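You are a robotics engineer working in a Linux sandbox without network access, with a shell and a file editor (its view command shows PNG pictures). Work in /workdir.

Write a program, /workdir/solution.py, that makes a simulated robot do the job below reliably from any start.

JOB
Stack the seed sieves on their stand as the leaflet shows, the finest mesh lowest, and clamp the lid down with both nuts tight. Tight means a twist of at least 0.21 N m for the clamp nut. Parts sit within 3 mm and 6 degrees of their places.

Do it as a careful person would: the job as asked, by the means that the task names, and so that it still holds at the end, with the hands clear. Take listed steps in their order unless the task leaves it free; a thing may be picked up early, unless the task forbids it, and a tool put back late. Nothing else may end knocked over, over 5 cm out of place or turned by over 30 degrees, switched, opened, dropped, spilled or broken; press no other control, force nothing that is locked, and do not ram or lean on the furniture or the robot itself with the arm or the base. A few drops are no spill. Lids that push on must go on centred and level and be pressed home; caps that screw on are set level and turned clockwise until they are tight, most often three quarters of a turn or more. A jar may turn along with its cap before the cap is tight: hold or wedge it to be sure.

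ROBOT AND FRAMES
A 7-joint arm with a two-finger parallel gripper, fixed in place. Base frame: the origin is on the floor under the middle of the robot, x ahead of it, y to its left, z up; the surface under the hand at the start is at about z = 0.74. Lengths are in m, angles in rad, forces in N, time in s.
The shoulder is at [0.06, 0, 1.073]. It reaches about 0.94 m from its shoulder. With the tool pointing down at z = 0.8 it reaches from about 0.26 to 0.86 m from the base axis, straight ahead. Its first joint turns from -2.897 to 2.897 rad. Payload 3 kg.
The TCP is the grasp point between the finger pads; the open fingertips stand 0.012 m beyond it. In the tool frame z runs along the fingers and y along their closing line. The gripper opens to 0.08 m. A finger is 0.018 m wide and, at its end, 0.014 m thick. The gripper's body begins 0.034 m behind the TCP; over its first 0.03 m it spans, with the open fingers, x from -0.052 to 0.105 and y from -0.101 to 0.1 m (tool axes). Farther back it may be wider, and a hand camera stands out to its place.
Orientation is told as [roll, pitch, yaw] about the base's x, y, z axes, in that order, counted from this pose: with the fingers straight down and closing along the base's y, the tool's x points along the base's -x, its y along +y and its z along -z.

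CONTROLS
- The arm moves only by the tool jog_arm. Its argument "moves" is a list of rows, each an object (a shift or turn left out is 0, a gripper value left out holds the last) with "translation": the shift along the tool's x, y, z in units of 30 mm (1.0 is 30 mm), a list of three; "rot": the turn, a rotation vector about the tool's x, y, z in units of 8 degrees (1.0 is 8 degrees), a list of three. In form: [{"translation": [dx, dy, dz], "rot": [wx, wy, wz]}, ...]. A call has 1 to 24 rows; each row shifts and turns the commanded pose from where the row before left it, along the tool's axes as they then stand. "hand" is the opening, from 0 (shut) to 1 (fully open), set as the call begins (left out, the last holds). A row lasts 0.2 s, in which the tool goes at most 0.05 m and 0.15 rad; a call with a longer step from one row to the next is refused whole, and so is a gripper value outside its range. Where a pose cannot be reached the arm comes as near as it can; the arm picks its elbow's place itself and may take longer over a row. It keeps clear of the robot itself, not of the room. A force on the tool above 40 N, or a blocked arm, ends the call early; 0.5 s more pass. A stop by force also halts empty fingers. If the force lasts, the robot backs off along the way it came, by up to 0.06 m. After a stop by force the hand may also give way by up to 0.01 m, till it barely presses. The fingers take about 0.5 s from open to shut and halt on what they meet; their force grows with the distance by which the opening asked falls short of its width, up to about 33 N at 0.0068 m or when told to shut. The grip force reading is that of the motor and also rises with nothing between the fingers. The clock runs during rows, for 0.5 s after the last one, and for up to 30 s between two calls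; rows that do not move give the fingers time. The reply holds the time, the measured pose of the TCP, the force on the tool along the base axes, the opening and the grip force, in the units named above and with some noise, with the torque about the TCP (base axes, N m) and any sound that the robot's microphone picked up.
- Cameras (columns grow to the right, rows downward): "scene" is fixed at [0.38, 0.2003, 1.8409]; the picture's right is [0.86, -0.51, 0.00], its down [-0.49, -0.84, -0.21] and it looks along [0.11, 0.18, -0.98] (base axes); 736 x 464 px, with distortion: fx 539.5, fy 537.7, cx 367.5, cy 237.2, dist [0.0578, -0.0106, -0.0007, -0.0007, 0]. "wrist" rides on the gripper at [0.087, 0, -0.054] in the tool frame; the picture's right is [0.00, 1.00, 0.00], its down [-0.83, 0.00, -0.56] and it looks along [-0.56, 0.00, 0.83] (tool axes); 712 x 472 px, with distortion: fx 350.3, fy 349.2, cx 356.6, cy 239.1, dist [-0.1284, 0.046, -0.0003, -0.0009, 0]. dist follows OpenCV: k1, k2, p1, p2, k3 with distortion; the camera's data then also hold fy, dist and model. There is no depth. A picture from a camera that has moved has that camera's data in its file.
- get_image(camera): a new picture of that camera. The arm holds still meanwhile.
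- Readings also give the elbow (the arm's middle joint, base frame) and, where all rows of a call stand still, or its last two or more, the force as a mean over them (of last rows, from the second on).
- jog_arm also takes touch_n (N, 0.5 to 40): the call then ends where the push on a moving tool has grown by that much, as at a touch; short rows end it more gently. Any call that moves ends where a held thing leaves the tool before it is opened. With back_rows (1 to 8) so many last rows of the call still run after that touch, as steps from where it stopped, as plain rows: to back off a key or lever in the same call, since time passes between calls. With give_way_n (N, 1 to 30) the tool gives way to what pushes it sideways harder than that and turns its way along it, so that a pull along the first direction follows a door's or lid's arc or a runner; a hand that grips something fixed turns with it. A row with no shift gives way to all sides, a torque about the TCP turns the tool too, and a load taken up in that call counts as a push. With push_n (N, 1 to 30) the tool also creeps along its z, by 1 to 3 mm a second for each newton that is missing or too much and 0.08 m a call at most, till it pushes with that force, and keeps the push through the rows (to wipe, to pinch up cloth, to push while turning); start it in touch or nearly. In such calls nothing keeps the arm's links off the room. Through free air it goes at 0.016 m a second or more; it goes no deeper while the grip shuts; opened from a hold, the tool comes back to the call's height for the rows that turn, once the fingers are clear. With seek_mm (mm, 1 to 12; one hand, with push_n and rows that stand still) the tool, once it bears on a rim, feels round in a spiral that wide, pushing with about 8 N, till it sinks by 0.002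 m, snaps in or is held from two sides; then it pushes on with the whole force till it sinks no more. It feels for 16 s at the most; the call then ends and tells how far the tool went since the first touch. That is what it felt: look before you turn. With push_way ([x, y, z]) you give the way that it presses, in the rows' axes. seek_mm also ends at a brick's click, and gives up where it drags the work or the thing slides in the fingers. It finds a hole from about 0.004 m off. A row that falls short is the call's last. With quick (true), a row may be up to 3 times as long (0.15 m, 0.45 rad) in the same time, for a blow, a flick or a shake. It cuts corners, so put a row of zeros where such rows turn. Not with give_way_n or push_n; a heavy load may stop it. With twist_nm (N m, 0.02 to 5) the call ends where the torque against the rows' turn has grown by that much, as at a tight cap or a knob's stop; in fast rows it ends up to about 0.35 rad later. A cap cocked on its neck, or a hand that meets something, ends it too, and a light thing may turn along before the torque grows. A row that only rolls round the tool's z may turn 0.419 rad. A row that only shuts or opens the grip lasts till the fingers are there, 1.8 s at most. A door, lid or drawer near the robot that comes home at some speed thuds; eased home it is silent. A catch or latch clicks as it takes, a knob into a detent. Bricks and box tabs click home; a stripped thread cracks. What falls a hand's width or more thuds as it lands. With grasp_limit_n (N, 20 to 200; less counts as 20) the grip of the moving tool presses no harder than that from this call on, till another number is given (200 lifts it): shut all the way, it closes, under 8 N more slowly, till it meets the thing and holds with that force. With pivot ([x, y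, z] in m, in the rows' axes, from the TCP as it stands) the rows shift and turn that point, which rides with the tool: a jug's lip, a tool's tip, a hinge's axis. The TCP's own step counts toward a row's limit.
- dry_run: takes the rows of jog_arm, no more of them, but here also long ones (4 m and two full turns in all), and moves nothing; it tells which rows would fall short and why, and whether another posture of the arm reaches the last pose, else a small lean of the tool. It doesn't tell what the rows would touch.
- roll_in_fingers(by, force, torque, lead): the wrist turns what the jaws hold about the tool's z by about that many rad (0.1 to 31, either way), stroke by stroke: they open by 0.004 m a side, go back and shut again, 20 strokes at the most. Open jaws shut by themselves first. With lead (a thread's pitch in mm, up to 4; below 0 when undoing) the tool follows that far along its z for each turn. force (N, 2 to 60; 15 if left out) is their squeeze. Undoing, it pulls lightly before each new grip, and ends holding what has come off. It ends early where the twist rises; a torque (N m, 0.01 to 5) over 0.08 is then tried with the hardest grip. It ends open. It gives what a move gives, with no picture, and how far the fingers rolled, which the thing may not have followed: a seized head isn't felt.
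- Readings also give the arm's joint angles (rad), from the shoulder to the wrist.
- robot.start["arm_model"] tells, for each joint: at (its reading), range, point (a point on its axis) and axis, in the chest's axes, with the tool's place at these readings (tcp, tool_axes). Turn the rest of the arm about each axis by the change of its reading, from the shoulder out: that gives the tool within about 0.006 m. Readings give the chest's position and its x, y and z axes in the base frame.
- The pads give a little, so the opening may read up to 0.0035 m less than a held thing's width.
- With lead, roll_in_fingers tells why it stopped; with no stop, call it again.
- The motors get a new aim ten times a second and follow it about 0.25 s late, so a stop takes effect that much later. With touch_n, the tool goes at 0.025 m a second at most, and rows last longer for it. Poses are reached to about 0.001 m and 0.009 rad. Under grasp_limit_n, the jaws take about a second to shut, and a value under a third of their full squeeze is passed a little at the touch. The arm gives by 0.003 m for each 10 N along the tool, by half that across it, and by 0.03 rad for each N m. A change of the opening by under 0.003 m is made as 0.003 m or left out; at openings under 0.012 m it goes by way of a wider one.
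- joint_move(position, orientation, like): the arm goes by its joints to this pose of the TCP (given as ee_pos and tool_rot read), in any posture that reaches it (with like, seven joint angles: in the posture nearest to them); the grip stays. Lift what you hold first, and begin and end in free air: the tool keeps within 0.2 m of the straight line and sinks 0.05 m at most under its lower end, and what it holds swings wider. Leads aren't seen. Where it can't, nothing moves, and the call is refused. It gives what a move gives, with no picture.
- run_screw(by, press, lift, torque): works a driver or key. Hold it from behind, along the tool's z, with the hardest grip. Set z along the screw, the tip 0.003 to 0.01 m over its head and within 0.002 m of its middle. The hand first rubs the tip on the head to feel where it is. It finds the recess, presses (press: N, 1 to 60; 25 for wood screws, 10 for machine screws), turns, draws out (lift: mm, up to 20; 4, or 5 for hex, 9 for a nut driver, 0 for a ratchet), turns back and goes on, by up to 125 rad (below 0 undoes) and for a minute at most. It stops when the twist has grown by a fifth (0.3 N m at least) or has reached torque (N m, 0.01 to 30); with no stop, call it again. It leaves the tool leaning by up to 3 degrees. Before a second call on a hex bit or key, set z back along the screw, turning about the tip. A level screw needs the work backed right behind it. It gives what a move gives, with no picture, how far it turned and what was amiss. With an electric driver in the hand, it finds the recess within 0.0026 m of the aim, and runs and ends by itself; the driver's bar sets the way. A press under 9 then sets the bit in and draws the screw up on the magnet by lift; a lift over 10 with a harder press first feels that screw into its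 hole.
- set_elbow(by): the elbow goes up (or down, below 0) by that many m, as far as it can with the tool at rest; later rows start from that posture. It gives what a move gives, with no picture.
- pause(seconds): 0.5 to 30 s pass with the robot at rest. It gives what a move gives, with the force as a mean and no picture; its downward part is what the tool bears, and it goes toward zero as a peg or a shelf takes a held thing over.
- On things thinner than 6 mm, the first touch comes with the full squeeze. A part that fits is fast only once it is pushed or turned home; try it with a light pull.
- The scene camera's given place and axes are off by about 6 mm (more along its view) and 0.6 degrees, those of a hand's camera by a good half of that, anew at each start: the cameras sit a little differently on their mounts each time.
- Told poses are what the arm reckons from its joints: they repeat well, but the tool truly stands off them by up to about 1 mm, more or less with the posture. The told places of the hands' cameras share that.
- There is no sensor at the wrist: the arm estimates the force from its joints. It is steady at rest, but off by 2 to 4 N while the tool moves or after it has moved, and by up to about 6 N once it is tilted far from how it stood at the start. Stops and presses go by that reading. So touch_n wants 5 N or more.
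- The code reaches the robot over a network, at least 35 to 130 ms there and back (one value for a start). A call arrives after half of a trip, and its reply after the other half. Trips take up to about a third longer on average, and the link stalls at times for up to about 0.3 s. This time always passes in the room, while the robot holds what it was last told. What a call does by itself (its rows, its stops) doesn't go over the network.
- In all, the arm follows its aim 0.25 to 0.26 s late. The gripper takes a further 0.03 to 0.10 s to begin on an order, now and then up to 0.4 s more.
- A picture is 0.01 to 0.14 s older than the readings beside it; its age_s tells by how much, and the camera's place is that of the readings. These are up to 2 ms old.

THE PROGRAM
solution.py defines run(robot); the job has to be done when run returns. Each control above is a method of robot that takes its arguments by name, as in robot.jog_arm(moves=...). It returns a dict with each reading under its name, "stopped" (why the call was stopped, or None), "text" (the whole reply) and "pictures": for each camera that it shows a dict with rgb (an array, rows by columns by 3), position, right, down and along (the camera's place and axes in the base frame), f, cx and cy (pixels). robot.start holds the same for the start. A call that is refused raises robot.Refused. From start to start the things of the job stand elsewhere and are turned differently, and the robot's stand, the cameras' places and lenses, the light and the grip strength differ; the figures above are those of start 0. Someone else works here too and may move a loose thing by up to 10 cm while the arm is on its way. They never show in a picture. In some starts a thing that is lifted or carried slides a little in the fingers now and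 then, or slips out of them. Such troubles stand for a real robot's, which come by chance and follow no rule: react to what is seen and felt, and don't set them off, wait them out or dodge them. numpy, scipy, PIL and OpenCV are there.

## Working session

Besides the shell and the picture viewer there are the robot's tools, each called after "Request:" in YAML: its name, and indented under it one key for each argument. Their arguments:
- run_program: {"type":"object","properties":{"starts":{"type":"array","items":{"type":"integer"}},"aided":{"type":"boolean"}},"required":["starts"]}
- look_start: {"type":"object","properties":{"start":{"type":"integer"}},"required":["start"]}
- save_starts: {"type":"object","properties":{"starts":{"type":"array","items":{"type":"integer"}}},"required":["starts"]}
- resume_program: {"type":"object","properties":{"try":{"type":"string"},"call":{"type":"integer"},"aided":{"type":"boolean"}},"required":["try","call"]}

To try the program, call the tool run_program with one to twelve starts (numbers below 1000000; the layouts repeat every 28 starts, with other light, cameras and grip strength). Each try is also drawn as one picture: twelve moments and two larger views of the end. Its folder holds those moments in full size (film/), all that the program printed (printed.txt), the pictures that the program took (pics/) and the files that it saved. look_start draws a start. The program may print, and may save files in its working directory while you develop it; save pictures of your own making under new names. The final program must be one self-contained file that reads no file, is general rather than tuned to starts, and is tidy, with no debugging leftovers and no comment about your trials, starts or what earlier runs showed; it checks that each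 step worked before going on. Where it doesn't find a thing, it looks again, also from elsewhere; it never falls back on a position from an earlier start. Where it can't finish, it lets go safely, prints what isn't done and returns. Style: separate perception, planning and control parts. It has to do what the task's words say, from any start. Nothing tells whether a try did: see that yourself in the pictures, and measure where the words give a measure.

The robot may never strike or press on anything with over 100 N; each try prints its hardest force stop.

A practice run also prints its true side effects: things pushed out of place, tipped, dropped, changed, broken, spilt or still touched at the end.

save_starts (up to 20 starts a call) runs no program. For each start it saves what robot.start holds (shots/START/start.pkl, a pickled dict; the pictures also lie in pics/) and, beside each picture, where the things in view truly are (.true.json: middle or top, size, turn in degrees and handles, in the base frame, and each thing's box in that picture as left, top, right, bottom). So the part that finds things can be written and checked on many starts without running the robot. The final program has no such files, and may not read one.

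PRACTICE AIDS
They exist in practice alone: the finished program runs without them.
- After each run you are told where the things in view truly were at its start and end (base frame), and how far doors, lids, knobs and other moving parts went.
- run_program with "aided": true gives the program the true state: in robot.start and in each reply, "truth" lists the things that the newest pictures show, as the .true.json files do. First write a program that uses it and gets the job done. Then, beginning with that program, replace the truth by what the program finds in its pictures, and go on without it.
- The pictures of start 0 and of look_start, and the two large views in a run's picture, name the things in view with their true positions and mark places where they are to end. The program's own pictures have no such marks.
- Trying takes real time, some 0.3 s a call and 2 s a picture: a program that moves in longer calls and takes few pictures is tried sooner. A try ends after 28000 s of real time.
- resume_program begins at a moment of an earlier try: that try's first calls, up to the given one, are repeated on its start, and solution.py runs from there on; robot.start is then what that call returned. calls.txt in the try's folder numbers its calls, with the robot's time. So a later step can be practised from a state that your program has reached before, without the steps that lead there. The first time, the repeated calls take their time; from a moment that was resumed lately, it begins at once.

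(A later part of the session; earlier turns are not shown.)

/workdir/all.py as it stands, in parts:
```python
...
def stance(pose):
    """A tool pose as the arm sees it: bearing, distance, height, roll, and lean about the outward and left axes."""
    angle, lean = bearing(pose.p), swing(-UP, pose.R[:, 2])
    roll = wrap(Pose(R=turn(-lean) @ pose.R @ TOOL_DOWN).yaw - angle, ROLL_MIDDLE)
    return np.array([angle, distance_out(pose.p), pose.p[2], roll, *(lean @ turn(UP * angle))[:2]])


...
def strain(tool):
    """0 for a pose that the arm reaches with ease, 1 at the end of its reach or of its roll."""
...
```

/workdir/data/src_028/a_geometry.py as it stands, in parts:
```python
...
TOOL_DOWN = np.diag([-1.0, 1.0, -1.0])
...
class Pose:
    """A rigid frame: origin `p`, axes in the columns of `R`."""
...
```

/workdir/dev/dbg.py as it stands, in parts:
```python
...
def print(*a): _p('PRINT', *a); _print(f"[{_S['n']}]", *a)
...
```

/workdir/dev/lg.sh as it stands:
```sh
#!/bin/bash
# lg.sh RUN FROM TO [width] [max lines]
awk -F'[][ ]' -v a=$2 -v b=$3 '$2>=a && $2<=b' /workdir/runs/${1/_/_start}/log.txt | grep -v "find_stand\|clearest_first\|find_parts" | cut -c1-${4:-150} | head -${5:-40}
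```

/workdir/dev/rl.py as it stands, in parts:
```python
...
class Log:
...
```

Request:
run_program:
  starts: [76,77,78,79,80,81,82,83,97,85,86,88]
  aided: true

```text
start 76: the program ran to its end; ended at 1030 s after 532 calls; force stops 0; side effects: none; picture: runs/030_start76/film.png
truly, at the start (base frame, m): sieve stand middle [0.517, 0.332, 0.846], turned -54.0 degrees; catch pan middle [0.498, 0.544, 0.76], turned -52.0 degrees; blue sieve middle [0.283, 0.643, 0.76], turned -52.0 degrees; green sieve middle [0.434, 0.627, 0.76], turned -52.0 degrees; yellow sieve middle [0.411, 0.477, 0.76], turned -52.0 degrees; orange sieve middle [0.37, 0.71, 0.76], turned -52.0 degrees; red sieve middle [0.347, 0.56, 0.76], turned -52.0 degrees; sieve lid middle [0.685, 0.255, 0.758], turned -171.0 degrees; clamp bar middle [0.698, 0.073, 0.758], turned -52.0 degrees; steel washer middle [0.767, 0.114, 0.754], turned -52.0 degrees; steel washer middle [0.804, 0.066, 0.754], turned -52.0 degrees; clamp nut middle [0.837, 0.179, 0.752], turned -14.0 degrees; clamp nut middle [0.938, 0.096, 0.747], turned 128.0 degrees; sieve tray middle [0.39, 0.593, 0.744], turned -52.0 degrees
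truly, at the end (base frame, m): sieve stand middle [0.517, 0.332, 0.846], turned -54.0 degrees; catch pan middle [0.517, 0.332, 0.771], turned -32.0 degrees; blue sieve middle [0.517, 0.332, 0.795], turned -98.0 degrees; green sieve middle [0.517, 0.333, 0.819], turned -85.0 degrees; yellow sieve middle [0.517, 0.332, 0.843], turned -40.0 degrees; orange sieve middle [0.517, 0.332, 0.867], turned -95.0 degrees; red sieve middle [0.517, 0.332, 0.891], turned -90.0 degrees; sieve lid middle [0.517, 0.332, 0.913], turned -109.0 degrees; clamp bar middle [0.516, 0.333, 0.932], turned -54.0 degrees; steel washer middle [0.554, 0.278, 0.938], turned -34.0 degrees; clamp nut middle [0.478, 0.386, 0.947], turned -30.0 degrees; clamp nut middle [0.938, 0.096, 0.747], turned 128.0 degrees
[375] The left nut bears a twist of more than 0.35 N m.
[382] Attempt 1 to place the right nut: the nut lay where the fingers cannot get round it.
[405] Attempt 2 to place the right nut: the nut lay where the fingers cannot get round it.
[425] Attempt 3 to place the right nut: the nut lay where the fingers cannot get round it.
[444] Attempt 4 to place the right nut: the nut lay where the fingers cannot get round it.
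[464] Attempt 5 to place the right nut: the nut lay where the fingers cannot get round it.
[484] Attempt 6 to place the right nut: the nut lay where the fingers cannot get round it.
[503] Attempt 7 to place the right nut: the nut lay where the fingers cannot get round it.
[526] Attempt 8 to place the right nut: the nut lay where the fingers cannot get round it.
[526] Stopping, as all attempts to place the right nut have failed.  Not done: place the right nut, tighten the right nut, tighten the left nut.

start 77: the program ran to its end; ended at 1587 s after 720 calls; force stops 0; side effects: none; picture: runs/030_start77/film.png
truly, at the start (base frame, m): sieve stand middle [0.605, 0.334, 0.846], turned -49.0 degrees; catch pan middle [0.561, 0.519, 0.76], turned 42.0 degrees; blue sieve middle [0.352, 0.647, 0.76], turned -55.0 degrees; green sieve middle [0.502, 0.623, 0.76], turned -55.0 degrees; yellow sieve middle [0.471, 0.474, 0.76], turned -55.0 degrees; orange sieve middle [0.443, 0.709, 0.76], turned -55.0 degrees; red sieve middle [0.248, 0.504, 0.755], turned -31.0 degrees; sieve lid middle [0.78, 0.137, 0.758], turned 35.0 degrees; clamp bar middle [0.735, 0.025, 0.758], turned -57.0 degrees; steel washer middle [0.807, 0.06, 0.754], turned -57.0 degrees; steel washer middle [0.84, 0.01, 0.754], turned -57.0 degrees; clamp nut middle [0.895, 0.183, 0.747], turned 104.0 degrees; clamp nut middle [0.926, 0.061, 0.752], turned 168.0 degrees
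truly, at the end (base frame, m): sieve stand middle [0.605, 0.334, 0.846], turned -49.0 degrees; catch pan middle [0.605, 0.334, 0.771], turned 96.0 degrees; blue sieve middle [0.604, 0.334, 0.795], turned -85.0 degrees; green sieve middle [0.605, 0.334, 0.819], turned -81.0 degrees; yellow sieve middle [0.605, 0.334, 0.843], turned -44.0 degrees; orange sieve middle [0.604, 0.334, 0.867], turned -88.0 degrees; red sieve middle [0.605, 0.334, 0.891], turned -70.0 degrees; sieve lid middle [0.605, 0.334, 0.913], turned 63.0 degrees; clamp bar middle [0.604, 0.334, 0.932], turned 131.0 degrees; steel washer middle [0.561, 0.384, 0.938], turned -27.0 degrees; clamp nut middle [0.561, 0.384, 0.947], turned -96.0 degrees; clamp nut middle [0.648, 0.284, 0.947], turned 66.0 degrees
[232] Attempt 1 to place the clamp bar: the arm was stopped on its way (stopped in row 7: the held thing left the tool; the commanded pose is now the measured one).
[257] Attempt 2 to place the clamp bar: the clamp bar lay where the fingers cannot get round it.
[281] Attempt 3 to place the clamp bar: the clamp bar lay where the fingers cannot get round it.
[458] The left nut bears a twist of more than 0.45 N m.
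[478] Attempt 1 to place the right nut: there is no free way for the arm.
[493] Attempt 2 to place the right nut: there is no free way for the arm.
[534] Attempt 3 to place the right nut: the arm was stopped on its way (the pose is out of reach).
[546] Attempt 4 to place the right nut: there is no free way for the arm.
[583] Attempt 5 to place the right nut: the arm was stopped on its way (the pose is out of reach).
[597] Attempt 6 to place the right nut: the arm was stopped on its way (the pose is out of reach).
[698] The right nut bears a twist of more than 0.43 N m.
[718] The left nut bears a twist of more than 0.43 N m.
[718] The sieves are stacked and the lid is clamped down with both nuts tight.

start 78: the program ran to its end; ended at 986 s after 462 calls; force stops 0; side effects: none; picture: runs/030_start78/film.png
truly, at the start (base frame, m): sieve stand middle [0.59, -0.019, 0.846], turned -98.0 degrees; catch pan middle [0.665, 0.152, 0.76], turned -94.0 degrees; blue sieve middle [0.464, 0.317, 0.756], turned -94.0 degrees; green sieve middle [0.671, 0.257, 0.76], turned -94.0 degrees; yellow sieve middle [0.555, 0.159, 0.76], turned -94.0 degrees; orange sieve middle [0.678, 0.362, 0.76], turned -94.0 degrees; red sieve middle [0.562, 0.264, 0.76], turned -94.0 degrees; sieve lid middle [0.639, -0.204, 0.758], turned 88.0 degrees; clamp bar middle [0.537, -0.335, 0.758], turned -92.0 degrees; steel washer middle [0.617, -0.347, 0.754], turned -92.0 degrees; steel washer middle [0.616, -0.407, 0.754], turned -92.0 degrees; clamp nut middle [0.699, -0.313, 0.752], turned -113.0 degrees; clamp nut middle [0.678, -0.435, 0.752], turned -130.0 degrees; sieve tray middle [0.617, 0.26, 0.744], turned -94.0 degrees
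truly, at the end (base frame, m): sieve stand middle [0.589, -0.019, 0.846], turned -98.0 degrees; catch pan middle [0.589, -0.019, 0.771], turned -57.0 degrees; blue sieve middle [0.589, -0.019, 0.795], turned -149.0 degrees; green sieve middle [0.589, -0.019, 0.819], turned -135.0 degrees; yellow sieve middle [0.59, -0.019, 0.843], turned -111.0 degrees; orange sieve middle [0.589, -0.019, 0.867], turned -143.0 degrees; red sieve middle [0.589, -0.019, 0.891], turned -142.0 degrees; sieve lid middle [0.589, -0.019, 0.913], turned 168.0 degrees; clamp bar middle [0.589, -0.019, 0.932], turned -98.0 degrees; steel washer middle [0.579, -0.084, 0.938], turned -89.0 degrees; steel washer middle [0.598, 0.046, 0.938], turned -83.0 degrees; clamp nut middle [0.598, 0.047, 0.947], turned -160.0 degrees; clamp nut middle [0.58, -0.084, 0.947], turned -69.0 degrees
[367] The left nut bears a twist of more than 0.43 N m.
[445] The right nut bears a twist of more than 0.43 N m.
[461] The left nut bears a twist of more than 0.43 N m.
[461] The sieves are stacked and the lid is clamped down with both nuts tight.

start 79: the program ran to its end; ended at 1141 s after 519 calls; force stops 0; side effects: none; picture: runs/030_start79/film.png
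truly, at the start (base frame, m): sieve stand middle [0.587, 0.119, 0.846], turned -81.0 degrees; catch pan middle [0.62, 0.3, 0.76], turned -77.0 degrees; blue sieve middle [0.466, 0.48, 0.76], turned -77.0 degrees; green sieve middle [0.596, 0.403, 0.76], turned -77.0 degrees; yellow sieve middle [0.514, 0.313, 0.76], turned -2.0 degrees; orange sieve middle [0.573, 0.505, 0.76], turned -77.0 degrees; red sieve middle [0.318, 0.343, 0.755], turned -28.0 degrees; sieve lid middle [0.685, -0.049, 0.758], turned -77.0 degrees; clamp bar middle [0.604, -0.211, 0.758], turned -77.0 degrees; steel washer middle [0.684, -0.203, 0.754], turned -77.0 degrees; steel washer middle [0.697, -0.261, 0.754], turned -77.0 degrees; clamp nut middle [0.75, -0.118, 0.752], turned 36.0 degrees; clamp nut middle [0.814, -0.211, 0.75], turned -71.0 degrees; sieve tray middle [0.543, 0.39, 0.744], turned -77.0 degrees
truly, at the end (base frame, m): sieve stand middle [0.586, 0.119, 0.846], turned -81.0 degrees; catch pan middle [0.587, 0.12, 0.771], turned -28.0 degrees; blue sieve middle [0.586, 0.12, 0.795], turned -129.0 degrees; green sieve middle [0.587, 0.119, 0.819], turned -117.0 degrees; yellow sieve middle [0.587, 0.12, 0.843], turned -18.0 degrees; orange sieve middle [0.587, 0.12, 0.867], turned -77.0 degrees; red sieve middle [0.587, 0.119, 0.891], turned -83.0 degrees; sieve lid middle [0.587, 0.12, 0.913], turned -158.0 degrees; clamp bar middle [0.587, 0.119, 0.932], turned -82.0 degrees; steel washer middle [0.596, 0.054, 0.938], turned -71.0 degrees; steel washer middle [0.577, 0.184, 0.938], turned -66.0 degrees; clamp nut middle [0.577, 0.185, 0.947], turned 38.0 degrees; clamp nut middle [0.596, 0.054, 0.947], turned 91.0 degrees
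[143] Attempt 1 to place the orange sieve: the arm was stopped on its way (stopped in row 4: the held thing left the tool; the commanded pose is now the measured one).
[222] Attempt 1 to place the lid: the lid does not lie where it was seen.
[416] The left nut bears a twist of more than 0.44 N m.
[495] The right nut bears a twist of more than 0.44 N m.
[517] The left nut bears a twist of more than 0.45 N m.
[517] The sieves are stacked and the lid is clamped down with both nuts tight.

start 80: the program ran to its end; ended at 912 s after 469 calls; force stops 0; side effects: none; picture: runs/030_start80/film.png
truly, at the start (base frame, m): sieve stand middle [0.545, -0.079, 0.846], turned -103.0 degrees; catch pan middle [0.679, 0.09, 0.76], turned -89.0 degrees; blue sieve middle [0.566, 0.298, 0.76], turned -89.0 degrees; green sieve middle [0.668, 0.395, 0.756], turned 90.0 degrees; yellow sieve middle [0.569, 0.088, 0.76], turned -89.0 degrees; orange sieve middle [0.676, 0.3, 0.76], turned -89.0 degrees; red sieve middle [0.567, 0.193, 0.76], turned -89.0 degrees; sieve lid middle [0.675, -0.243, 0.758], turned 178.0 degrees; clamp bar middle [0.556, -0.407, 0.758], turned -89.0 degrees; steel washer middle [0.636, -0.415, 0.754], turned -89.0 degrees; steel washer middle [0.637, -0.475, 0.754], turned -89.0 degrees; clamp nut middle [0.758, -0.528, 0.75], turned 11.0 degrees; clamp nut middle [0.707, -0.351, 0.752], turned -2.0 degrees; sieve tray middle [0.622, 0.194, 0.744], turned -89.0 degrees; clamp parts tray middle [0.63, -0.356, 0.746], turned -89.0 degrees
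truly, at the end (base frame, m): sieve stand middle [0.544, -0.078, 0.846], turned -102.0 degrees; catch pan middle [0.545, -0.078, 0.771], turned -72.0 degrees; blue sieve middle [0.545, -0.078, 0.795], turned -144.0 degrees; green sieve middle [0.545, -0.078, 0.819], turned 33.0 degrees; yellow sieve middle [0.545, -0.079, 0.843], turned -86.0 degrees; orange sieve middle [0.545, -0.078, 0.867], turned -138.0 degrees; red sieve middle [0.545, -0.078, 0.891], turned -132.0 degrees; sieve lid middle [0.545, -0.078, 0.913], turned -171.0 degrees; clamp bar middle [0.544, -0.079, 0.932], turned -103.0 degrees; steel washer middle [0.53, -0.143, 0.938], turned -95.0 degrees; steel washer middle [0.558, -0.014, 0.938], turned -92.0 degrees; clamp nut middle [0.758, -0.528, 0.75], turned 11.0 degrees; clamp nut middle [0.559, -0.014, 0.947], turned -39.0 degrees; sieve tray middle [0.622, 0.194, 0.744], turned -89.0 degrees
[365] The left nut bears a twist of more than 0.38 N m.
[365] Attempt 1 to place the right nut: the nut lay where the fingers cannot get round it.
[378] Attempt 2 to place the right nut: the nut lay where the fingers cannot get round it.
[391] Attempt 3 to place the right nut: the nut lay where the fingers cannot get round it.
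[411] Attempt 4 to place the right nut: the nut lay where the fingers cannot get round it.
[426] Attempt 5 to place the right nut: the nut lay where the fingers cannot get round it.
[439] Attempt 6 to place the right nut: the nut lay where the fingers cannot get round it.
[452] Attempt 7 to place the right nut: the nut lay where the fingers cannot get round it.
[465] Attempt 8 to place the right nut: the nut lay where the fingers cannot get round it.
[465] Stopping, as all attempts to place the right nut have failed.  Not done: place the right nut, tighten the right nut, tighten the left nut.

start 81: the program ran to its end; ended at 946 s after 458 calls; force stops 0; side effects: none; picture: runs/030_start81/film.png
truly, at the start (base frame, m): sieve stand middle [0.599, 0.098, 0.846], turned -81.0 degrees; catch pan middle [0.618, 0.287, 0.76], turned -80.0 degrees; blue sieve middle [0.473, 0.475, 0.76], turned -80.0 degrees; green sieve middle [0.6, 0.39, 0.76], turned -80.0 degrees; yellow sieve middle [0.509, 0.268, 0.76], turned -80.0 degrees; orange sieve middle [0.581, 0.494, 0.76], turned -80.0 degrees; red sieve middle [0.491, 0.371, 0.76], turned -80.0 degrees; sieve lid middle [0.58, -0.081, 0.758], turned -54.0 degrees; clamp bar middle [0.608, -0.226, 0.758], turned -78.0 degrees; steel washer middle [0.688, -0.219, 0.754], turned -78.0 degrees; steel washer middle [0.701, -0.277, 0.754], turned -78.0 degrees; clamp nut middle [0.759, -0.169, 0.752], turned -79.0 degrees; clamp nut middle [0.791, -0.088, 0.747], turned 20.0 degrees; sieve tray middle [0.545, 0.381, 0.744], turned -80.0 degrees
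truly, at the end (base frame, m): sieve stand middle [0.599, 0.098, 0.846], turned -81.0 degrees; catch pan middle [0.599, 0.099, 0.771], turned -109.0 degrees; blue sieve middle [0.599, 0.098, 0.795], turned -131.0 degrees; green sieve middle [0.599, 0.098, 0.819], turned -119.0 degrees; yellow sieve middle [0.6, 0.098, 0.843], turned -104.0 degrees; orange sieve middle [0.599, 0.098, 0.867], turned -126.0 degrees; red sieve middle [0.599, 0.098, 0.891], turned -124.0 degrees; sieve lid middle [0.6, 0.098, 0.913], turned -35.0 degrees; clamp bar middle [0.599, 0.098, 0.932], turned -81.0 degrees; steel washer middle [0.589, 0.163, 0.938], turned -66.0 degrees; steel washer middle [0.61, 0.033, 0.938], turned -78.0 degrees; clamp nut middle [0.589, 0.164, 0.947], turned -118.0 degrees; clamp nut middle [0.609, 0.033, 0.947], turned -3.0 degrees
[365] The left nut bears a twist of more than 0.38 N m.
[441] The right nut bears a twist of more than 0.38 N m.
[457] The left nut bears a twist of more than 0.38 N m.
[457] The sieves are stacked and the lid is clamped down with both nuts tight.

start 82: the program ran to its end; ended at 1070 s after 496 calls; force stops 0; side effects: none; picture: runs/030_start82/film.png
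truly, at the start (base frame, m): sieve stand middle [0.497, 0.407, 0.846], turned -52.0 degrees; catch pan middle [0.475, 0.598, 0.76], turned -58.0 degrees; blue sieve middle [0.271, 0.718, 0.76], turned -58.0 degrees; green sieve middle [0.419, 0.687, 0.76], turned -58.0 degrees; yellow sieve middle [0.376, 0.523, 0.76], turned 11.0 degrees; orange sieve middle [0.25, 0.817, 0.756], turned -148.0 degrees; red sieve middle [0.308, 0.618, 0.76], turned 1.0 degrees; sieve lid middle [0.635, 0.292, 0.758], turned -97.0 degrees; clamp bar middle [0.627, 0.109, 0.758], turned -58.0 degrees; steel washer middle [0.7, 0.143, 0.754], turned -58.0 degrees; steel washer middle [0.732, 0.092, 0.754], turned -58.0 degrees; clamp nut middle [0.759, 0.18, 0.752], turned 32.0 degrees; clamp nut middle [0.813, 0.14, 0.752], turned -128.0 degrees; clamp parts tray middle [0.664, 0.191, 0.746], turned -58.0 degrees
truly, at the end (base frame, m): sieve stand middle [0.497, 0.407, 0.846], turned -51.0 degrees; catch pan middle [0.497, 0.407, 0.771], turned -6.0 degrees; blue sieve middle [0.497, 0.407, 0.795], turned -72.0 degrees; green sieve middle [0.497, 0.407, 0.819], turned -94.0 degrees; yellow sieve middle [0.498, 0.407, 0.843], turned 11.0 degrees; orange sieve middle [0.497, 0.407, 0.867], turned 153.0 degrees; red sieve middle [0.497, 0.406, 0.891], turned -40.0 degrees; sieve lid middle [0.497, 0.407, 0.913], turned -77.0 degrees; clamp bar middle [0.496, 0.407, 0.932], turned -51.0 degrees; steel washer middle [0.539, 0.356, 0.938], turned -52.0 degrees; steel washer middle [0.455, 0.459, 0.938], turned -48.0 degrees; clamp nut middle [0.456, 0.459, 0.947], turned 34.0 degrees; clamp nut middle [0.538, 0.356, 0.947], turned -146.0 degrees
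[57] Attempt 1 to place the blue sieve: the blue sieve does not lie where it was seen.
[401] The left nut bears a twist of more than 0.42 N m.
[474] The right nut bears a twist of more than 0.43 N m.
[494] The left nut bears a twist of more than 0.43 N m.
[494] The sieves are stacked and the lid is clamped down with both nuts tight.

start 83: the program ran to its end; ended at 1039 s after 469 calls; force stops 0; side effects: none; picture: runs/030_start83/film.png
truly, at the start (base frame, m): sieve stand middle [0.566, 0.075, 0.846], turned -77.0 degrees; catch pan middle [0.626, 0.577, 0.755], turned -156.0 degrees; blue sieve middle [0.515, 0.45, 0.76], turned -84.0 degrees; green sieve middle [0.635, 0.356, 0.76], turned -84.0 degrees; yellow sieve middle [0.613, 0.242, 0.76], turned -2.0 degrees; orange sieve middle [0.624, 0.461, 0.76], turned -84.0 degrees; red sieve middle [0.525, 0.345, 0.76], turned -84.0 degrees; sieve lid middle [0.544, -0.133, 0.758], turned -129.0 degrees; clamp bar middle [0.56, -0.279, 0.758], turned -86.0 degrees; steel washer middle [0.641, -0.283, 0.754], turned -86.0 degrees; steel washer middle [0.645, -0.342, 0.754], turned -86.0 degrees; clamp nut middle [0.7, -0.353, 0.752], turned 112.0 degrees; clamp nut middle [0.714, -0.218, 0.752], turned -31.0 degrees; sieve tray middle [0.58, 0.351, 0.744], turned -84.0 degrees
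truly, at the end (base frame, m): sieve stand middle [0.566, 0.074, 0.846], turned -77.0 degrees; catch pan middle [0.566, 0.074, 0.771], turned 159.0 degrees; blue sieve middle [0.567, 0.074, 0.795], turned -127.0 degrees; green sieve middle [0.567, 0.074, 0.819], turned -117.0 degrees; yellow sieve middle [0.566, 0.074, 0.843], turned 56.0 degrees; orange sieve middle [0.567, 0.074, 0.867], turned -123.0 degrees; red sieve middle [0.567, 0.074, 0.891], turned -120.0 degrees; sieve lid middle [0.566, 0.075, 0.913], turned -100.0 degrees; clamp bar middle [0.566, 0.074, 0.932], turned -77.0 degrees; steel washer middle [0.58, 0.01, 0.938], turned -77.0 degrees; steel washer middle [0.552, 0.138, 0.938], turned -56.0 degrees; clamp nut middle [0.58, 0.01, 0.947], turned -143.0 degrees; clamp nut middle [0.551, 0.139, 0.947], turned -21.0 degrees
[245] Attempt 1 to place the left washer: the washer does not lie where it was seen.
[378] The left nut bears a twist of more than 0.41 N m.
[453] The right nut bears a twist of more than 0.35 N m.
[468] The left nut bears a twist of more than 0.35 N m.
[468] The sieves are stacked and the lid is clamped down with both nuts tight.

start 97: the program ran to its end; ended at 996 s after 472 calls; force stops 0; side effects: none; picture: runs/030_start97/film.png
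truly, at the start (base frame, m): sieve stand middle [0.471, 0.335, 0.846], turned -54.0 degrees; catch pan middle [0.481, 0.548, 0.76], turned -56.0 degrees; blue sieve middle [0.269, 0.652, 0.76], turned 78.0 degrees; green sieve middle [0.423, 0.636, 0.76], turned -56.0 degrees; yellow sieve middle [0.389, 0.487, 0.76], turned -56.0 degrees; orange sieve middle [0.365, 0.723, 0.76], turned -56.0 degrees; red sieve middle [0.173, 0.482, 0.755], turned 59.0 degrees; sieve lid middle [0.631, 0.236, 0.758], turned 31.0 degrees; clamp bar middle [0.646, 0.064, 0.758], turned -56.0 degrees; steel washer middle [0.718, 0.1, 0.754], turned -56.0 degrees; steel washer middle [0.751, 0.05, 0.754], turned -56.0 degrees; clamp nut middle [0.779, 0.193, 0.752], turned 60.0 degrees; clamp nut middle [0.882, 0.072, 0.749], turned -7.0 degrees
truly, at the end (base frame, m): sieve stand middle [0.47, 0.335, 0.846], turned -53.0 degrees; catch pan middle [0.471, 0.335, 0.771], turned 7.0 degrees; blue sieve middle [0.471, 0.334, 0.795], turned 32.0 degrees; green sieve middle [0.471, 0.335, 0.819], turned -91.0 degrees; yellow sieve middle [0.471, 0.335, 0.843], turned -29.0 degrees; orange sieve middle [0.471, 0.335, 0.867], turned -98.0 degrees; red sieve middle [0.471, 0.335, 0.891], turned 8.0 degrees; sieve lid middle [0.47, 0.335, 0.913], turned 114.0 degrees; clamp bar middle [0.47, 0.335, 0.932], turned -53.0 degrees; steel washer middle [0.51, 0.282, 0.938], turned -30.0 degrees; steel washer middle [0.431, 0.388, 0.938], turned -44.0 degrees; clamp nut middle [0.431, 0.388, 0.947], turned 64.0 degrees; clamp nut middle [0.509, 0.282, 0.947], turned -164.0 degrees
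[370] The left nut bears a twist of more than 0.33 N m.
[454] The right nut bears a twist of more than 0.34 N m.
[470] The left nut bears a twist of more than 0.34 N m.
[470] The sieves are stacked and the lid is clamped down with both nuts tight.

start 85: the program ran to its end; ended at 1019 s after 476 calls; force stops 0; side effects: none; picture: runs/030_start85/film.png
truly, at the start (base frame, m): sieve stand middle [0.648, 0.171, 0.846], turned -82.0 degrees; catch pan middle [0.7, 0.398, 0.76], turned -80.0 degrees; blue sieve middle [0.554, 0.585, 0.76], turned -80.0 degrees; green sieve middle [0.681, 0.501, 0.76], turned -80.0 degrees; yellow sieve middle [0.592, 0.378, 0.76], turned -80.0 degrees; orange sieve middle [0.662, 0.605, 0.76], turned -80.0 degrees; red sieve middle [0.573, 0.481, 0.76], turned -80.0 degrees; sieve lid middle [0.744, 0.02, 0.758], turned -45.0 degrees; clamp bar middle [0.706, -0.147, 0.758], turned -79.0 degrees; steel washer middle [0.786, -0.141, 0.754], turned -79.0 degrees; steel washer middle [0.798, -0.2, 0.754], turned -79.0 degrees; clamp nut middle [0.835, -0.07, 0.752], turned -81.0 degrees; clamp nut middle [0.894, -0.185, 0.752], turned -176.0 degrees; clamp parts tray middle [0.77, -0.084, 0.746], turned -79.0 degrees
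truly, at the end (base frame, m): sieve stand middle [0.648, 0.171, 0.846], turned -82.0 degrees; catch pan middle [0.648, 0.171, 0.771], turned -115.0 degrees; blue sieve middle [0.648, 0.171, 0.795], turned -132.0 degrees; green sieve middle [0.648, 0.171, 0.819], turned -122.0 degrees; yellow sieve middle [0.649, 0.171, 0.843], turned -98.0 degrees; orange sieve middle [0.648, 0.171, 0.867], turned -118.0 degrees; red sieve middle [0.649, 0.171, 0.891], turned -126.0 degrees; sieve lid middle [0.648, 0.171, 0.913], turned 40.0 degrees; clamp bar middle [0.648, 0.17, 0.932], turned -82.0 degrees; steel washer middle [0.657, 0.106, 0.938], turned -70.0 degrees; steel washer middle [0.639, 0.236, 0.938], turned -75.0 degrees; clamp nut middle [0.639, 0.236, 0.947], turned -141.0 degrees; clamp nut middle [0.657, 0.105, 0.947], turned -7.0 degrees
[373] The left nut bears a twist of more than 0.37 N m.
[452] The right nut bears a twist of more than 0.36 N m.
[474] The left nut bears a twist of more than 0.39 N m.
[474] The sieves are stacked and the lid is clamped down with both nuts tight.

start 86: the program ran to its end; ended at 1079 s after 513 calls; force stops 0; side effects: none; picture: runs/030_start86/film.png
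truly, at the start (base frame, m): sieve stand middle [0.427, 0.435, 0.846], turned -41.0 degrees; catch pan middle [0.397, 0.628, 0.76], turned -49.0 degrees; blue sieve middle [0.176, 0.712, 0.76], turned -49.0 degrees; green sieve middle [0.328, 0.706, 0.76], turned -49.0 degrees; yellow sieve middle [0.315, 0.555, 0.76], turned -49.0 degrees; orange sieve middle [0.258, 0.785, 0.76], turned -49.0 degrees; red sieve middle [0.078, 0.551, 0.755], turned -159.0 degrees; sieve lid middle [0.654, 0.339, 0.758], turned -48.0 degrees; clamp bar middle [0.63, 0.171, 0.758], turned -48.0 degrees; steel washer middle [0.697, 0.217, 0.754], turned -48.0 degrees; steel washer middle [0.737, 0.172, 0.754], turned -48.0 degrees; clamp nut middle [0.844, 0.239, 0.749], turned 14.0 degrees; clamp nut middle [0.736, 0.28, 0.752], turned 170.0 degrees; clamp parts tray middle [0.653, 0.258, 0.746], turned -48.0 degrees; sieve leaflet middle [0.662, 0.621, 0.873], turned -48.0 degrees
truly, at the end (base frame, m): sieve stand middle [0.426, 0.434, 0.846], turned -41.0 degrees; catch pan middle [0.426, 0.434, 0.771], turned -3.0 degrees; blue sieve middle [0.427, 0.434, 0.795], turned -91.0 degrees; green sieve middle [0.427, 0.434, 0.819], turned -81.0 degrees; yellow sieve middle [0.426, 0.434, 0.843], turned -25.0 degrees; orange sieve middle [0.427, 0.434, 0.867], turned -87.0 degrees; red sieve middle [0.426, 0.434, 0.891], turned 152.0 degrees; sieve lid middle [0.426, 0.434, 0.913], turned 43.0 degrees; clamp bar middle [0.427, 0.434, 0.932], turned -41.0 degrees; steel washer middle [0.476, 0.391, 0.938], turned -17.0 degrees; steel washer middle [0.377, 0.477, 0.938], turned -33.0 degrees; clamp nut middle [0.476, 0.391, 0.947], turned -137.0 degrees; clamp nut middle [0.376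, 0.477, 0.947], turned -159.0 degrees
[17] Attempt 1 to place the catch pan: the catch pan does not lie where it was seen.
[411] The left nut bears a twist of more than 0.44 N m.
[497] The right nut bears a twist of more than 0.45 N m.
[512] The left nut bears a twist of more than 0.45 N m.
[512] The sieves are stacked and the lid is clamped down with both nuts tight.

start 88: the program ran to its end; ended at 1130 s after 537 calls; force stops 0; side effects: none; picture: runs/030_start88/film.png
truly, at the start (base frame, m): sieve stand middle [0.507, 0.132, 0.846], turned -79.0 degrees; catch pan middle [0.511, 0.43, 0.76], turned -172.0 degrees; blue sieve middle [0.494, 0.523, 0.76], turned -83.0 degrees; green sieve middle [0.616, 0.433, 0.76], turned -83.0 degrees; yellow sieve middle [0.521, 0.315, 0.76], turned -83.0 degrees; orange sieve middle [0.603, 0.537, 0.76], turned -83.0 degrees; red sieve middle [0.332, 0.389, 0.755], turned 176.0 degrees; sieve lid middle [0.654, -0.067, 0.758], turned -67.0 degrees; clamp bar middle [0.563, -0.178, 0.758], turned -83.0 degrees; steel washer middle [0.644, -0.178, 0.754], turned -83.0 degrees; steel washer middle [0.652, -0.238, 0.754], turned -83.0 degrees; clamp nut middle [0.767, -0.154, 0.75], turned -142.0 degrees; clamp nut middle [0.867, -0.224, 0.747], turned 73.0 degrees; sieve tray middle [0.562, 0.426, 0.744], turned -83.0 degrees
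truly, at the end (base frame, m): sieve stand middle [0.507, 0.133, 0.846], turned -79.0 degrees; catch pan middle [0.507, 0.132, 0.771], turned 141.0 degrees; blue sieve middle [0.507, 0.131, 0.795], turned -135.0 degrees; green sieve middle [0.507, 0.132, 0.819], turned -114.0 degrees; yellow sieve middle [0.507, 0.132, 0.843], turned -84.0 degrees; orange sieve middle [0.507, 0.133, 0.867], turned -128.0 degrees; red sieve middle [0.507, 0.133, 0.891], turned 120.0 degrees; sieve lid middle [0.507, 0.132, 0.913], turned -68.0 degrees; clamp bar middle [0.507, 0.133, 0.932], turned -79.0 degrees; clamp nut middle [0.52, 0.068, 0.947], turned 76.0 degrees; clamp nut middle [0.494, 0.197, 0.947], turned 75.0 degrees
[110] Attempt 1 to place the yellow sieve: the fingers did not shut on the yellow sieve.
[396] The left nut bears a twist of more than 0.45 N m.
[413] Attempt 1 to place the right nut: the nut has left the fingers.
[438] Attempt 2 to place the right nut: the nut lay where the fingers cannot get round it.
[521] The right nut bears a twist of more than 0.46 N m.
[536] The left nut bears a twist of more than 0.45 N m.
[536] The sieves are stacked and the lid is clamped down with both nuts tight.
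```

```bash
cd /workdir/dev && ./lg.sh 030_76 375 384 170 12; echo; ./lg.sh 030_80 365 378 170 6; grep find_parts ../runs/030_start80/log.txt | tail -1;  echo; ./lg.sh 030_77 458 622 150 200 | grep -v "PRINT\|RESCAN\|FETCH\|match_in" | head -50; ls *.py | tr '\n' ' '
```

```text
[375 701s]   f134 shows_in_place nut m0.37 d[-1.   0.1  1.5] r[26. -8.  0.] ERR [-0.5  0.2  0.8] tilt 2|0
[375 701s]   shows_in_place True
[375 701s] PRINT The left nut bears a twist of more than 0.35 N m.
[375 701s] FETCH nut
[375 701s]   grasp (array([ 0.113,  0.883,  0.762,  3.137,  0.011, -0.642]), 'z', 21.0)
[382 716s]   f135 track_part nut m0.61 d[-0.4 -4.7 -0.2] r[31. 94. -0.] ERR [-0.4 -0.8  0.9] tilt 7|0
[382 716s]     match_in 0.61
[382 716s]   grasp None
[382 716s] DRAG 
[382 716s] TROUBLE the nut lay where the fingers cannot get round it
[382 716s] PRINT Attempt 1 to place the right nut: the nut lay where the fingers cannot get round it.

[365 698s]   f134 shows_in_place nut m0.45 d[0.1 1.1 1. ] r[ 19. -13.  -0.] ERR [-0.3  1.3  0.8] tilt 1|0
[365 698s]   shows_in_place True
[365 698s] PRINT The left nut bears a twist of more than 0.38 N m.
[365 698s] FETCH nut
[365 698s]   grasp None
[365 698s] DRAG 
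[465 900s]   find_parts nut 0.45 [ 756. -526.  742.]

[458 927s]   f150 shows_in_place nut m0.47 d[-0.5  0.2  1.4] r[ 5. 10.  0.] ERR [-0.4  0.2  0.6] tilt 1|0
[458 927s]   shows_in_place True
[458 927s]   grasp (array([ 0.073,  0.87 ,  0.766,  2.791, -0.186, -0.531]), 'z', 21.0)
[467 943s]   f151 track_part nut m0.53 d[-1.9 -2.6  0.8] r[-68.  -6.   0.] ERR [-0.6  0.2 -1.1] tilt 3|0
[467 943s]   grasp (array([ 0.072,  0.868,  0.766,  3.502,  0.119, -0.456]), 'z', 21.0)
[470 948s]   f152 track_part nut m0.46 d[0.8 0.4 1.3] r[ 45. -31.   0.] ERR [-0.1  0.3  0.2] tilt 1|0
[470 948s]   grasp (array([ 0.071,  0.868,  0.766,  2.969, -0.112, -0.593]), 'z', 21.0)
[475 958s]   feel: before [0.3 0.4 0.7] end-goal [-0.   0.4  0.2] [ 1.  1. -2.] j3 -0.009 False
[476 959s] jog_arm [925.6  61.8 766.2] w 27.0 F [1.5, -2.7, 2.8] 
[478 961s]   f153 in_hand nut m0.44 d[0.  0.  0.4] r[0. 0. 0.] ERR [-0.1 -0.   0.7] tilt 1|0
[478 961s]   f154 in_hand nut m0.45 d[-0.8 -0.1  0.2] r[ -4. -20.   0.] ERR [-0.4  0.1  0. ] tilt 1|0
[478 961s] INSTALL the right nut
[478 961s] TROUBLE there is no free way for the arm
[493 1000s] INSTALL the right nut
[493 1000s] TROUBLE there is no free way for the arm
[495 1005s] PUT_BACK
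[501 1021s]   feel: before [-0.2 -0.   0.5] end-goal [1.  0.4 4.3] [ 4. -1. -2.] j3 -0.009 False
[516 1047s]   grasp (array([ 0.073,  0.87 ,  0.766,  3.311,  0.124, -0.622]), 'z', 21.0)
[520 1060s]   f163 track_part nut m0.49 d[ 0.4 -2.3  1.2] r[-36. -70.   0.] ERR [ 0.2 -0.6 -0.4] tilt 3|0
[520 1060s]   grasp (array([ 0.071,  0.869,  0.766,  2.619, -0.319, -0.541]), 'z', 21.0)
[523 1066s]   f164 track_part nut m0.44 d[-0.6  0.4  1.2] r[-6. 46.  0.] ERR [-0.  -0.2  0.8] tilt 2|0
[523 1066s]   grasp (array([ 0.072,  0.869,  0.766,  3.497,  0.141, -0.461]), 'z', 21.0)
[528 1078s]   feel: before [-0.2 -0.4  0.6] end-goal [ 0.4  0.6 -0.1] [-1. -2.  1.] j3 0.126 False
[529 1080s] jog_arm [927.5  62.8 766.4] w 26.7 F [1.8, -0.2, -0.7] 
[531 1081s]   f165 in_hand nut m0.40 d[ 0.   0.  -0.2] r[0. 0. 0.] ERR [-0.4 -0.8  0.2] tilt 2|0
[531 1081s]   f166 in_hand nut m0.44 d[-0.4 -0.2  0.3] r[14. 16.  0.] ERR [-0.7 -0.8 -0.2] tilt 1|0
[531 1081s] INSTALL the right nut
[534 1097s] jog_arm [703.  298.2 989. ] w 26.7 F [0.6, 0.9, -0.6] out of reach, approached as far as the arm can: row 17 (row 17: the arm is stretched
[534 1097s] TROUBLE the arm was stopped on its way (the pose is out of reach)
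[536 1098s] jog_arm [701.5 297.6 997.1] w 26.7 F [0.8, 0.1, -1.2] out of reach, approached as far as the arm can: row 2 (row 2: the arm is stretched; 
[546 1122s] INSTALL the right nut
[546 1122s] TROUBLE there is no free way for the arm
[548 1128s] PUT_BACK
[553 1143s]   feel: before [-0.  -0.1  0.3] end-goal [ 1.3 -0.6  4.1] [-1. -1. -4.] j3 0.157 False
[568 1170s]   grasp (array([ 0.073,  0.87 ,  0.766,  2.969, -0.088, -0.469]), 'z', 21.0)
[571 1181s]   f175 track_part nut m0.46 d[ 1.1 -1.3  0.7] r[ 44. -53.  -0.] ERR [0.6 0.1 0.1] tilt 3|0
[571 1181s]   grasp (array([ 0.071,  0.869,  0.766,  2.957, -0.052, -0.524]), 'z', 21.0)
[573 1184s]   f176 track_part nut m0.45 d[-0.1 -0.8  0.2] r[-40.  14.   0.] ERR [ 0.6 -0.4  0.3] tilt 1|0
[573 1184s]   grasp (array([ 0.071,  0.87 ,  0.766,  3.142, -0.001, -0.595]), 'z', 21.0)
[577 1192s]   feel: before [-0.6 -0.   0.6] end-goal [-0.  -0.3  0.2] [-0. -2. -1.] j3 0.075 False
[578 1194s] jog_arm [927.4  61.2 766.1] w 26.2 F [4.1, -2.3, -1.2] 
[580 1196s]   f177 in_hand nut m0.47 d[0.  0.  0.3] r[0. 0. 0.] ERR [ 0.7 -0.3  0.8] tilt 1|0
[580 1196s]   f178 in_hand nut m0.48 d[-0.5 -0.   0.1] r[-10. -16.  -0.] ERR [ 0.4 -0.2  0.4] tilt 0|0
[580 1196s] INSTALL the right nut
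[583 1209s] jog_arm [706.8 297.  980.8] w 26.2 F [1.2, -0.8, -2.6] out of reach, approached as far as the arm can: row 8 (row 8: the arm is stretched;
[583 1209s] TROUBLE the arm was stopped on its way (the pose is out of reach)
[585 1211s] jog_arm [705.9 295.9 989. ] w 26.2 F [0.6, -0.6, -2.2] out of reach, approached as far as the arm can: row 2 (row 2: the arm is stretched;
[595 1236s] INSTALL the right nut
[597 1246s] jog_arm [ 660.1  331.  1010.6] w 26.2 F [1.0, 1.4, -0.7] out of reach, approached as far as the arm can: row 5 (row 5: the arm is stretche
[597 1246s] TROUBLE the arm was stopped on its way (the pose is out of reach)
askew.py base.py cal0.py cal1.py cal2.py cam.py dbg.py drop.py drop2.py e1.py e2.py e3.py e4.py e5.py e6.py e7.py e8.py e9.py ed.py g1.py geo.py ih.py lib.py load.py p1.py p2.py p3.py p4.py p5.py pad1.py rl.py st.py t1.py t10.py t11.py t12.py t13.py t14.py t15.py t16.py t17.py t18.py t19.py t2.py t20.py t21.py t3.py t4.py t5.py t6.py t7.py t8.py t9.py x1.py 
```

```bash
cd /workdir/dev && cat ../src/a_geometry.py | sed -n 1,40p | grep -n "SHOULDER\|import" ; python3 - <<'E'
from rl import *
L=Log('030_77')
def P(d): return Pose(d['ee_pos'],Rotation.from_euler('xyz',d['tool_rot']).as_matrix()@TOOL_DOWN)
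for c in L.calls:
    d=c[3]
    if 'joint angles' in d and (strain(P(d))>.75 or 'stretched' in d['text']): print(c[0],stance(P(d)).round(2),'strain %.2f'%strain(P(d)),d['joint angles'],'STR' if 'stretched' in d['text'] else '')
print([c[3]['text'] for c in L.calls if c[0]==534][0][-420:])
L=Log('028_69')
for c in L.calls:
    d=c[3]
    if 'joint angles' in d and ('stretched' in d['text']): print(c[0],stance(P(d)).round(2),'strain %.2f'%strain(P(d)),d['joint angles'])
E
cat p5.py | head -40
```

```text
6:from contextlib import suppress
7:from copy import copy
8:from dataclasses import dataclass, replace
9:from functools import cached_property
10:from itertools import combinations, product
12:import cv2
13:import numpy as np
14:from scipy.optimize import least_squares
15:from scipy.spatial.transform import Rotation
23:SHOULDER = np.array([0.06, 0.0, 1.073])
386 [ 0.21  0.85  0.81  3.49  0.17 -0.39] strain 0.91 [0.108, 1.237, 0.161, 0.89, 0.08, 0.642, -3.623] 
387 [ 0.21  0.85  0.81  3.49  0.17 -0.39] strain 0.91 [0.11, 1.241, 0.161, 0.883, 0.079, 0.646, -3.622] 
389 [ 0.21  0.85  0.81  3.49  0.17 -0.39] strain 0.91 [0.11, 1.241, 0.161, 0.883, 0.08, 0.646, -3.622] 
390 [ 0.22  0.85  0.8   3.49  0.13 -0.42] strain 0.95 [0.106, 1.225, 0.173, 0.953, -0.003, 0.557, -3.576] 
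391 [ 0.22  0.85  0.8   3.49  0.13 -0.42] strain 0.95 [0.134, 1.222, 0.124, 0.949, 0.068, 0.559, -3.609] 
392 [ 0.22  0.86  0.77  3.5   0.13 -0.42] strain 0.95 [0.105, 1.347, 0.197, 0.829, -0.04, 0.56, -3.574] 
393 [ 0.22  0.86  0.76  3.5   0.13 -0.42] strain 0.95 [0.106, 1.368, 0.197, 0.805, -0.04, 0.562, -3.576] 
394 [ 0.22  0.86  0.76  3.5   0.13 -0.42] strain 0.95 [0.106, 1.368, 0.197, 0.805, -0.04, 0.562, -3.576] 
395 [ 0.21  0.86  0.81  3.5   0.13 -0.42] strain 0.96 [0.086, 1.227, 0.208, 0.939, -0.051, 0.572, -3.559] 
397 [ 0.22  0.75  1.    3.49 -0.   -0.  ] strain 0.94 [0.101, 0.728, 0.176, 1.176, -0.124, 1.244, -3.437] 
398 [ 0.22  0.75  1.    3.49 -0.   -0.  ] strain 0.94 [0.202, 0.724, 0.023, 1.171, -0.016, 1.244, -3.485] 
468 [ 0.07  0.87  0.82  3.5   0.12 -0.46] strain 0.97 [-0.124, 1.302, 0.372, 0.838, -0.302, 0.592, -3.459] 
469 [ 0.08  0.87  0.82  3.5   0.12 -0.45] strain 0.95 [0.031, 1.271, 0.065, 0.833, 0.12, 0.59, -3.62] 
471 [ 0.07  0.87  0.82  3.5   0.12 -0.46] strain 0.96 [0.03, 1.272, 0.068, 0.833, 0.12, 0.59, -3.622] 
525 [ 0.07  0.87  0.81  3.5   0.14 -0.46] strain 0.95 [-0.197, 1.367, 0.55, 0.791, -0.504, 0.627, -3.407] 
526 [ 0.07  0.87  0.81  3.5   0.14 -0.46] strain 0.96 [0.003, 1.293, 0.119, 0.813, 0.093, 0.583, -3.625] 
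527 [ 0.07  0.87  0.77  3.5   0.14 -0.46] strain 0.97 [0.005, 1.422, 0.126, 0.674, 0.08, 0.593, -3.63] 
528 [ 0.07  0.87  0.77  3.5   0.14 -0.46] strain 1.00 [0.01, 1.464, 0.126, 0.613, 0.077, 0.613, -3.627] 
529 [ 0.07  0.87  0.77  3.5   0.14 -0.46] strain 1.00 [0.01, 1.464, 0.126, 0.613, 0.077, 0.613, -3.627] 
530 [ 0.07  0.87  0.82  3.5   0.14 -0.46] strain 0.97 [-0.009, 1.281, 0.134, 0.827, 0.07, 0.583, -3.618] 
534 [ 0.43  0.71  0.99  0.53 -0.09  0.39] strain 1.10 [0.531, 1.1, -0.229, 0.517, 0.105, 1.922, -0.567] STR
535 [ 0.43  0.71  0.99  0.53 -0.09  0.39] strain 1.10 [0.529, 1.101, -0.229, 0.511, 0.108, 1.923, -0.559] 
536 [ 0.43  0.71  1.    0.53 -0.08  0.39] strain 1.09 [0.515, 1.103, -0.192, 0.483, 0.079, 1.946, -0.552] STR
550 [ 0.07  0.87  0.82  3.49  0.14 -0.46] strain 0.94 [-0.049, 1.283, 0.213, 0.833, -0.042, 0.583, -3.569] 
551 [ 0.07  0.87  0.82  3.49  0.14 -0.46] strain 0.94 [-0.016, 1.279, 0.148, 0.831, 0.045, 0.585, -3.602] 
552 [ 0.07  0.87  0.78  3.49  0.14 -0.46] strain 0.94 [-0.01, 1.388, 0.154, 0.717, 0.037, 0.588, -3.608] 
553 [ 0.07  0.87  0.77  3.49  0.14 -0.46] strain 1.05 [0.0, 1.491, 0.157, 0.565, 0.031, 0.635, -3.609] 
554 [ 0.07  0.87  0.77  3.49  0.14 -0.46] strain 1.06 [0.002, 1.489, 0.157, 0.567, 0.031, 0.637, -3.608] 
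555 [ 0.07  0.87  0.8   3.49  0.14 -0.46] strain 0.94 [-0.019, 1.328, 0.162, 0.775, 0.026, 0.592, -3.599] 
583 [ 0.43  0.71  0.98  0.83 -0.25  0.38] strain 1.11 [0.592, 1.145, -0.311, 0.478, 0.026, 1.922, -0.852] STR
584 [ 0.43  0.71  0.98  0.83 -0.25  0.38] strain 1.11 [0.59, 1.145, -0.311, 0.478, 0.026, 1.922, -0.852] 
585 [ 0.43  0.71  0.99  0.83 -0.25  0.38] strain 1.10 [0.595, 1.108, -0.298, 0.524, 0.01, 1.909, -0.853] STR
597 [ 0.5   0.69  1.01  0.58 -0.27  0.47] strain 1.12 [0.656, 1.082, -0.236, 0.511, -0.063, 2.037, -0.606] STR
598 [ 0.5   0.69  1.01  0.58 -0.27  0.47] strain 1.10 [0.656, 1.082, -0.236, 0.513, -0.063, 2.037, -0.606] 
599 [ 0.5   0.68  1.02  0.58 -0.27  0.47] strain 1.10 [0.646, 1.11, -0.234, 0.424, -0.066, 2.093, -0.614] STR
630 [ 0.07  0.87  0.77  2.64 -0.35 -0.54] strain 0.80 [0.099, 1.435, 0.003, 0.679, -0.686, 0.581, -2.112] 
631 [ 0.07  0.87  0.77  2.64 -0.35 -0.54] strain 0.80 [0.099, 1.433, 0.003, 0.679, -0.686, 0.581, -2.112] 
637 [ 0.49  0.68  1.01  0.75 -0.43  0.48] strain 0.95 [0.71, 1.03, -0.241, 0.651, -0.206, 1.979, -0.744] 
638 [ 0.49  0.68  1.01  0.75 -0.43  0.48] strain 0.93 [0.621, 1.018, -0.009, 0.656, -0.377, 1.993, -0.689] 
.01, 0.07]
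width: 0.0267
grasp_force: 27.8
joint angles: [0.531, 1.1, -0.229, 0.517, 0.105, 1.922, -0.567]
elbow: [0.3439, 0.145, 1.1449]
out of reach, approached as far as the arm can: row 17 (row 17: the arm is stretched; short by 0.005 m and 0.052 rad)
joints allow a turn about the tool's z of: [2.618, -3.142]
chest position: [0.0001, -0.0001, 1.0729]
chest axes: [[1.0, 0.0, 0.0], [0.0, 1.0, 0.0], [0.0, 0.0, 1.0]]
10 [ 0.61  0.78  1.06  1.5   0.   -0.  ] strain 1.07 [0.606, 1.075, 0.028, 0.407, -0.023, 1.658, -1.499]
13 [ 0.61  0.78  1.07  1.5   0.   -0.  ] strain 1.11 [0.606, 1.04, 0.026, 0.457, -0.021, 1.644, -1.499]
from ed import F
f=F('e_detect.py')
f.cut('def in_hand(','class Scene','''def in_hand(held, view, screens):
    """The held part with its pose in the tool frame measured anew: first how far it has slid down, then the rest."""
    slid = fit(Body(held.kind, view.tool @ held.pose), [view], [0, 0, 0.003, 0, 0, 0], screens, tries=200)
    spread = [0.002, 0.0005, 0.0015, 0.02, 0.08, 0.02 * (held.kind is BAR)]
    found = fit(slid, [view], spread, screens, frame=view.tool, tries=3000)
    return replace(found, pose=view.tool.inverse() @ found.pose)


''')
F('b_shapes.py').rep('0.002, 0.0109, holes','0.002, 0.011, holes').rep('0.015, 0.0139, holes','0.015, 0.014, holes')
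F('f_plan.py').cut('# Sideways shifts','\n\n\ndef stance(','''# Shifts along the tool's x and y to try when a part does not enter its place.
SEARCH_PATTERN = 0.0013 * np.array([(0, 0), (1, 0), (-1, 0), (0, 1), (0, -1), (2, 0), (-2, 0),
                                    (1, 1), (-1, -1), (1, -1), (-1, 1), (0, 2), (0, -2)])''')
f=F('g_control.py')
f.rep("for offset in SEARCH_PATTERN:","for offset in SEARCH_PATTERN @ unit(over(0).R.T[:2] * (1, 1, 0)):")
f.rep('''        narrowest = self.width
''','''        narrowest, squeeze = self.width, self.squeeze
''')
f.rep('''            narrowest = min(narrowest, self.width)
            if self.width > narrowest + 0.001:
                twist = self.squeeze * NUT_FLAT
''','''            if self.width < narrowest + 0.0002:
                narrowest, squeeze = min(narrowest, self.width), self.squeeze
            elif self.width > narrowest + 0.001:
                twist = squeeze * NUT_FLAT
''')
```

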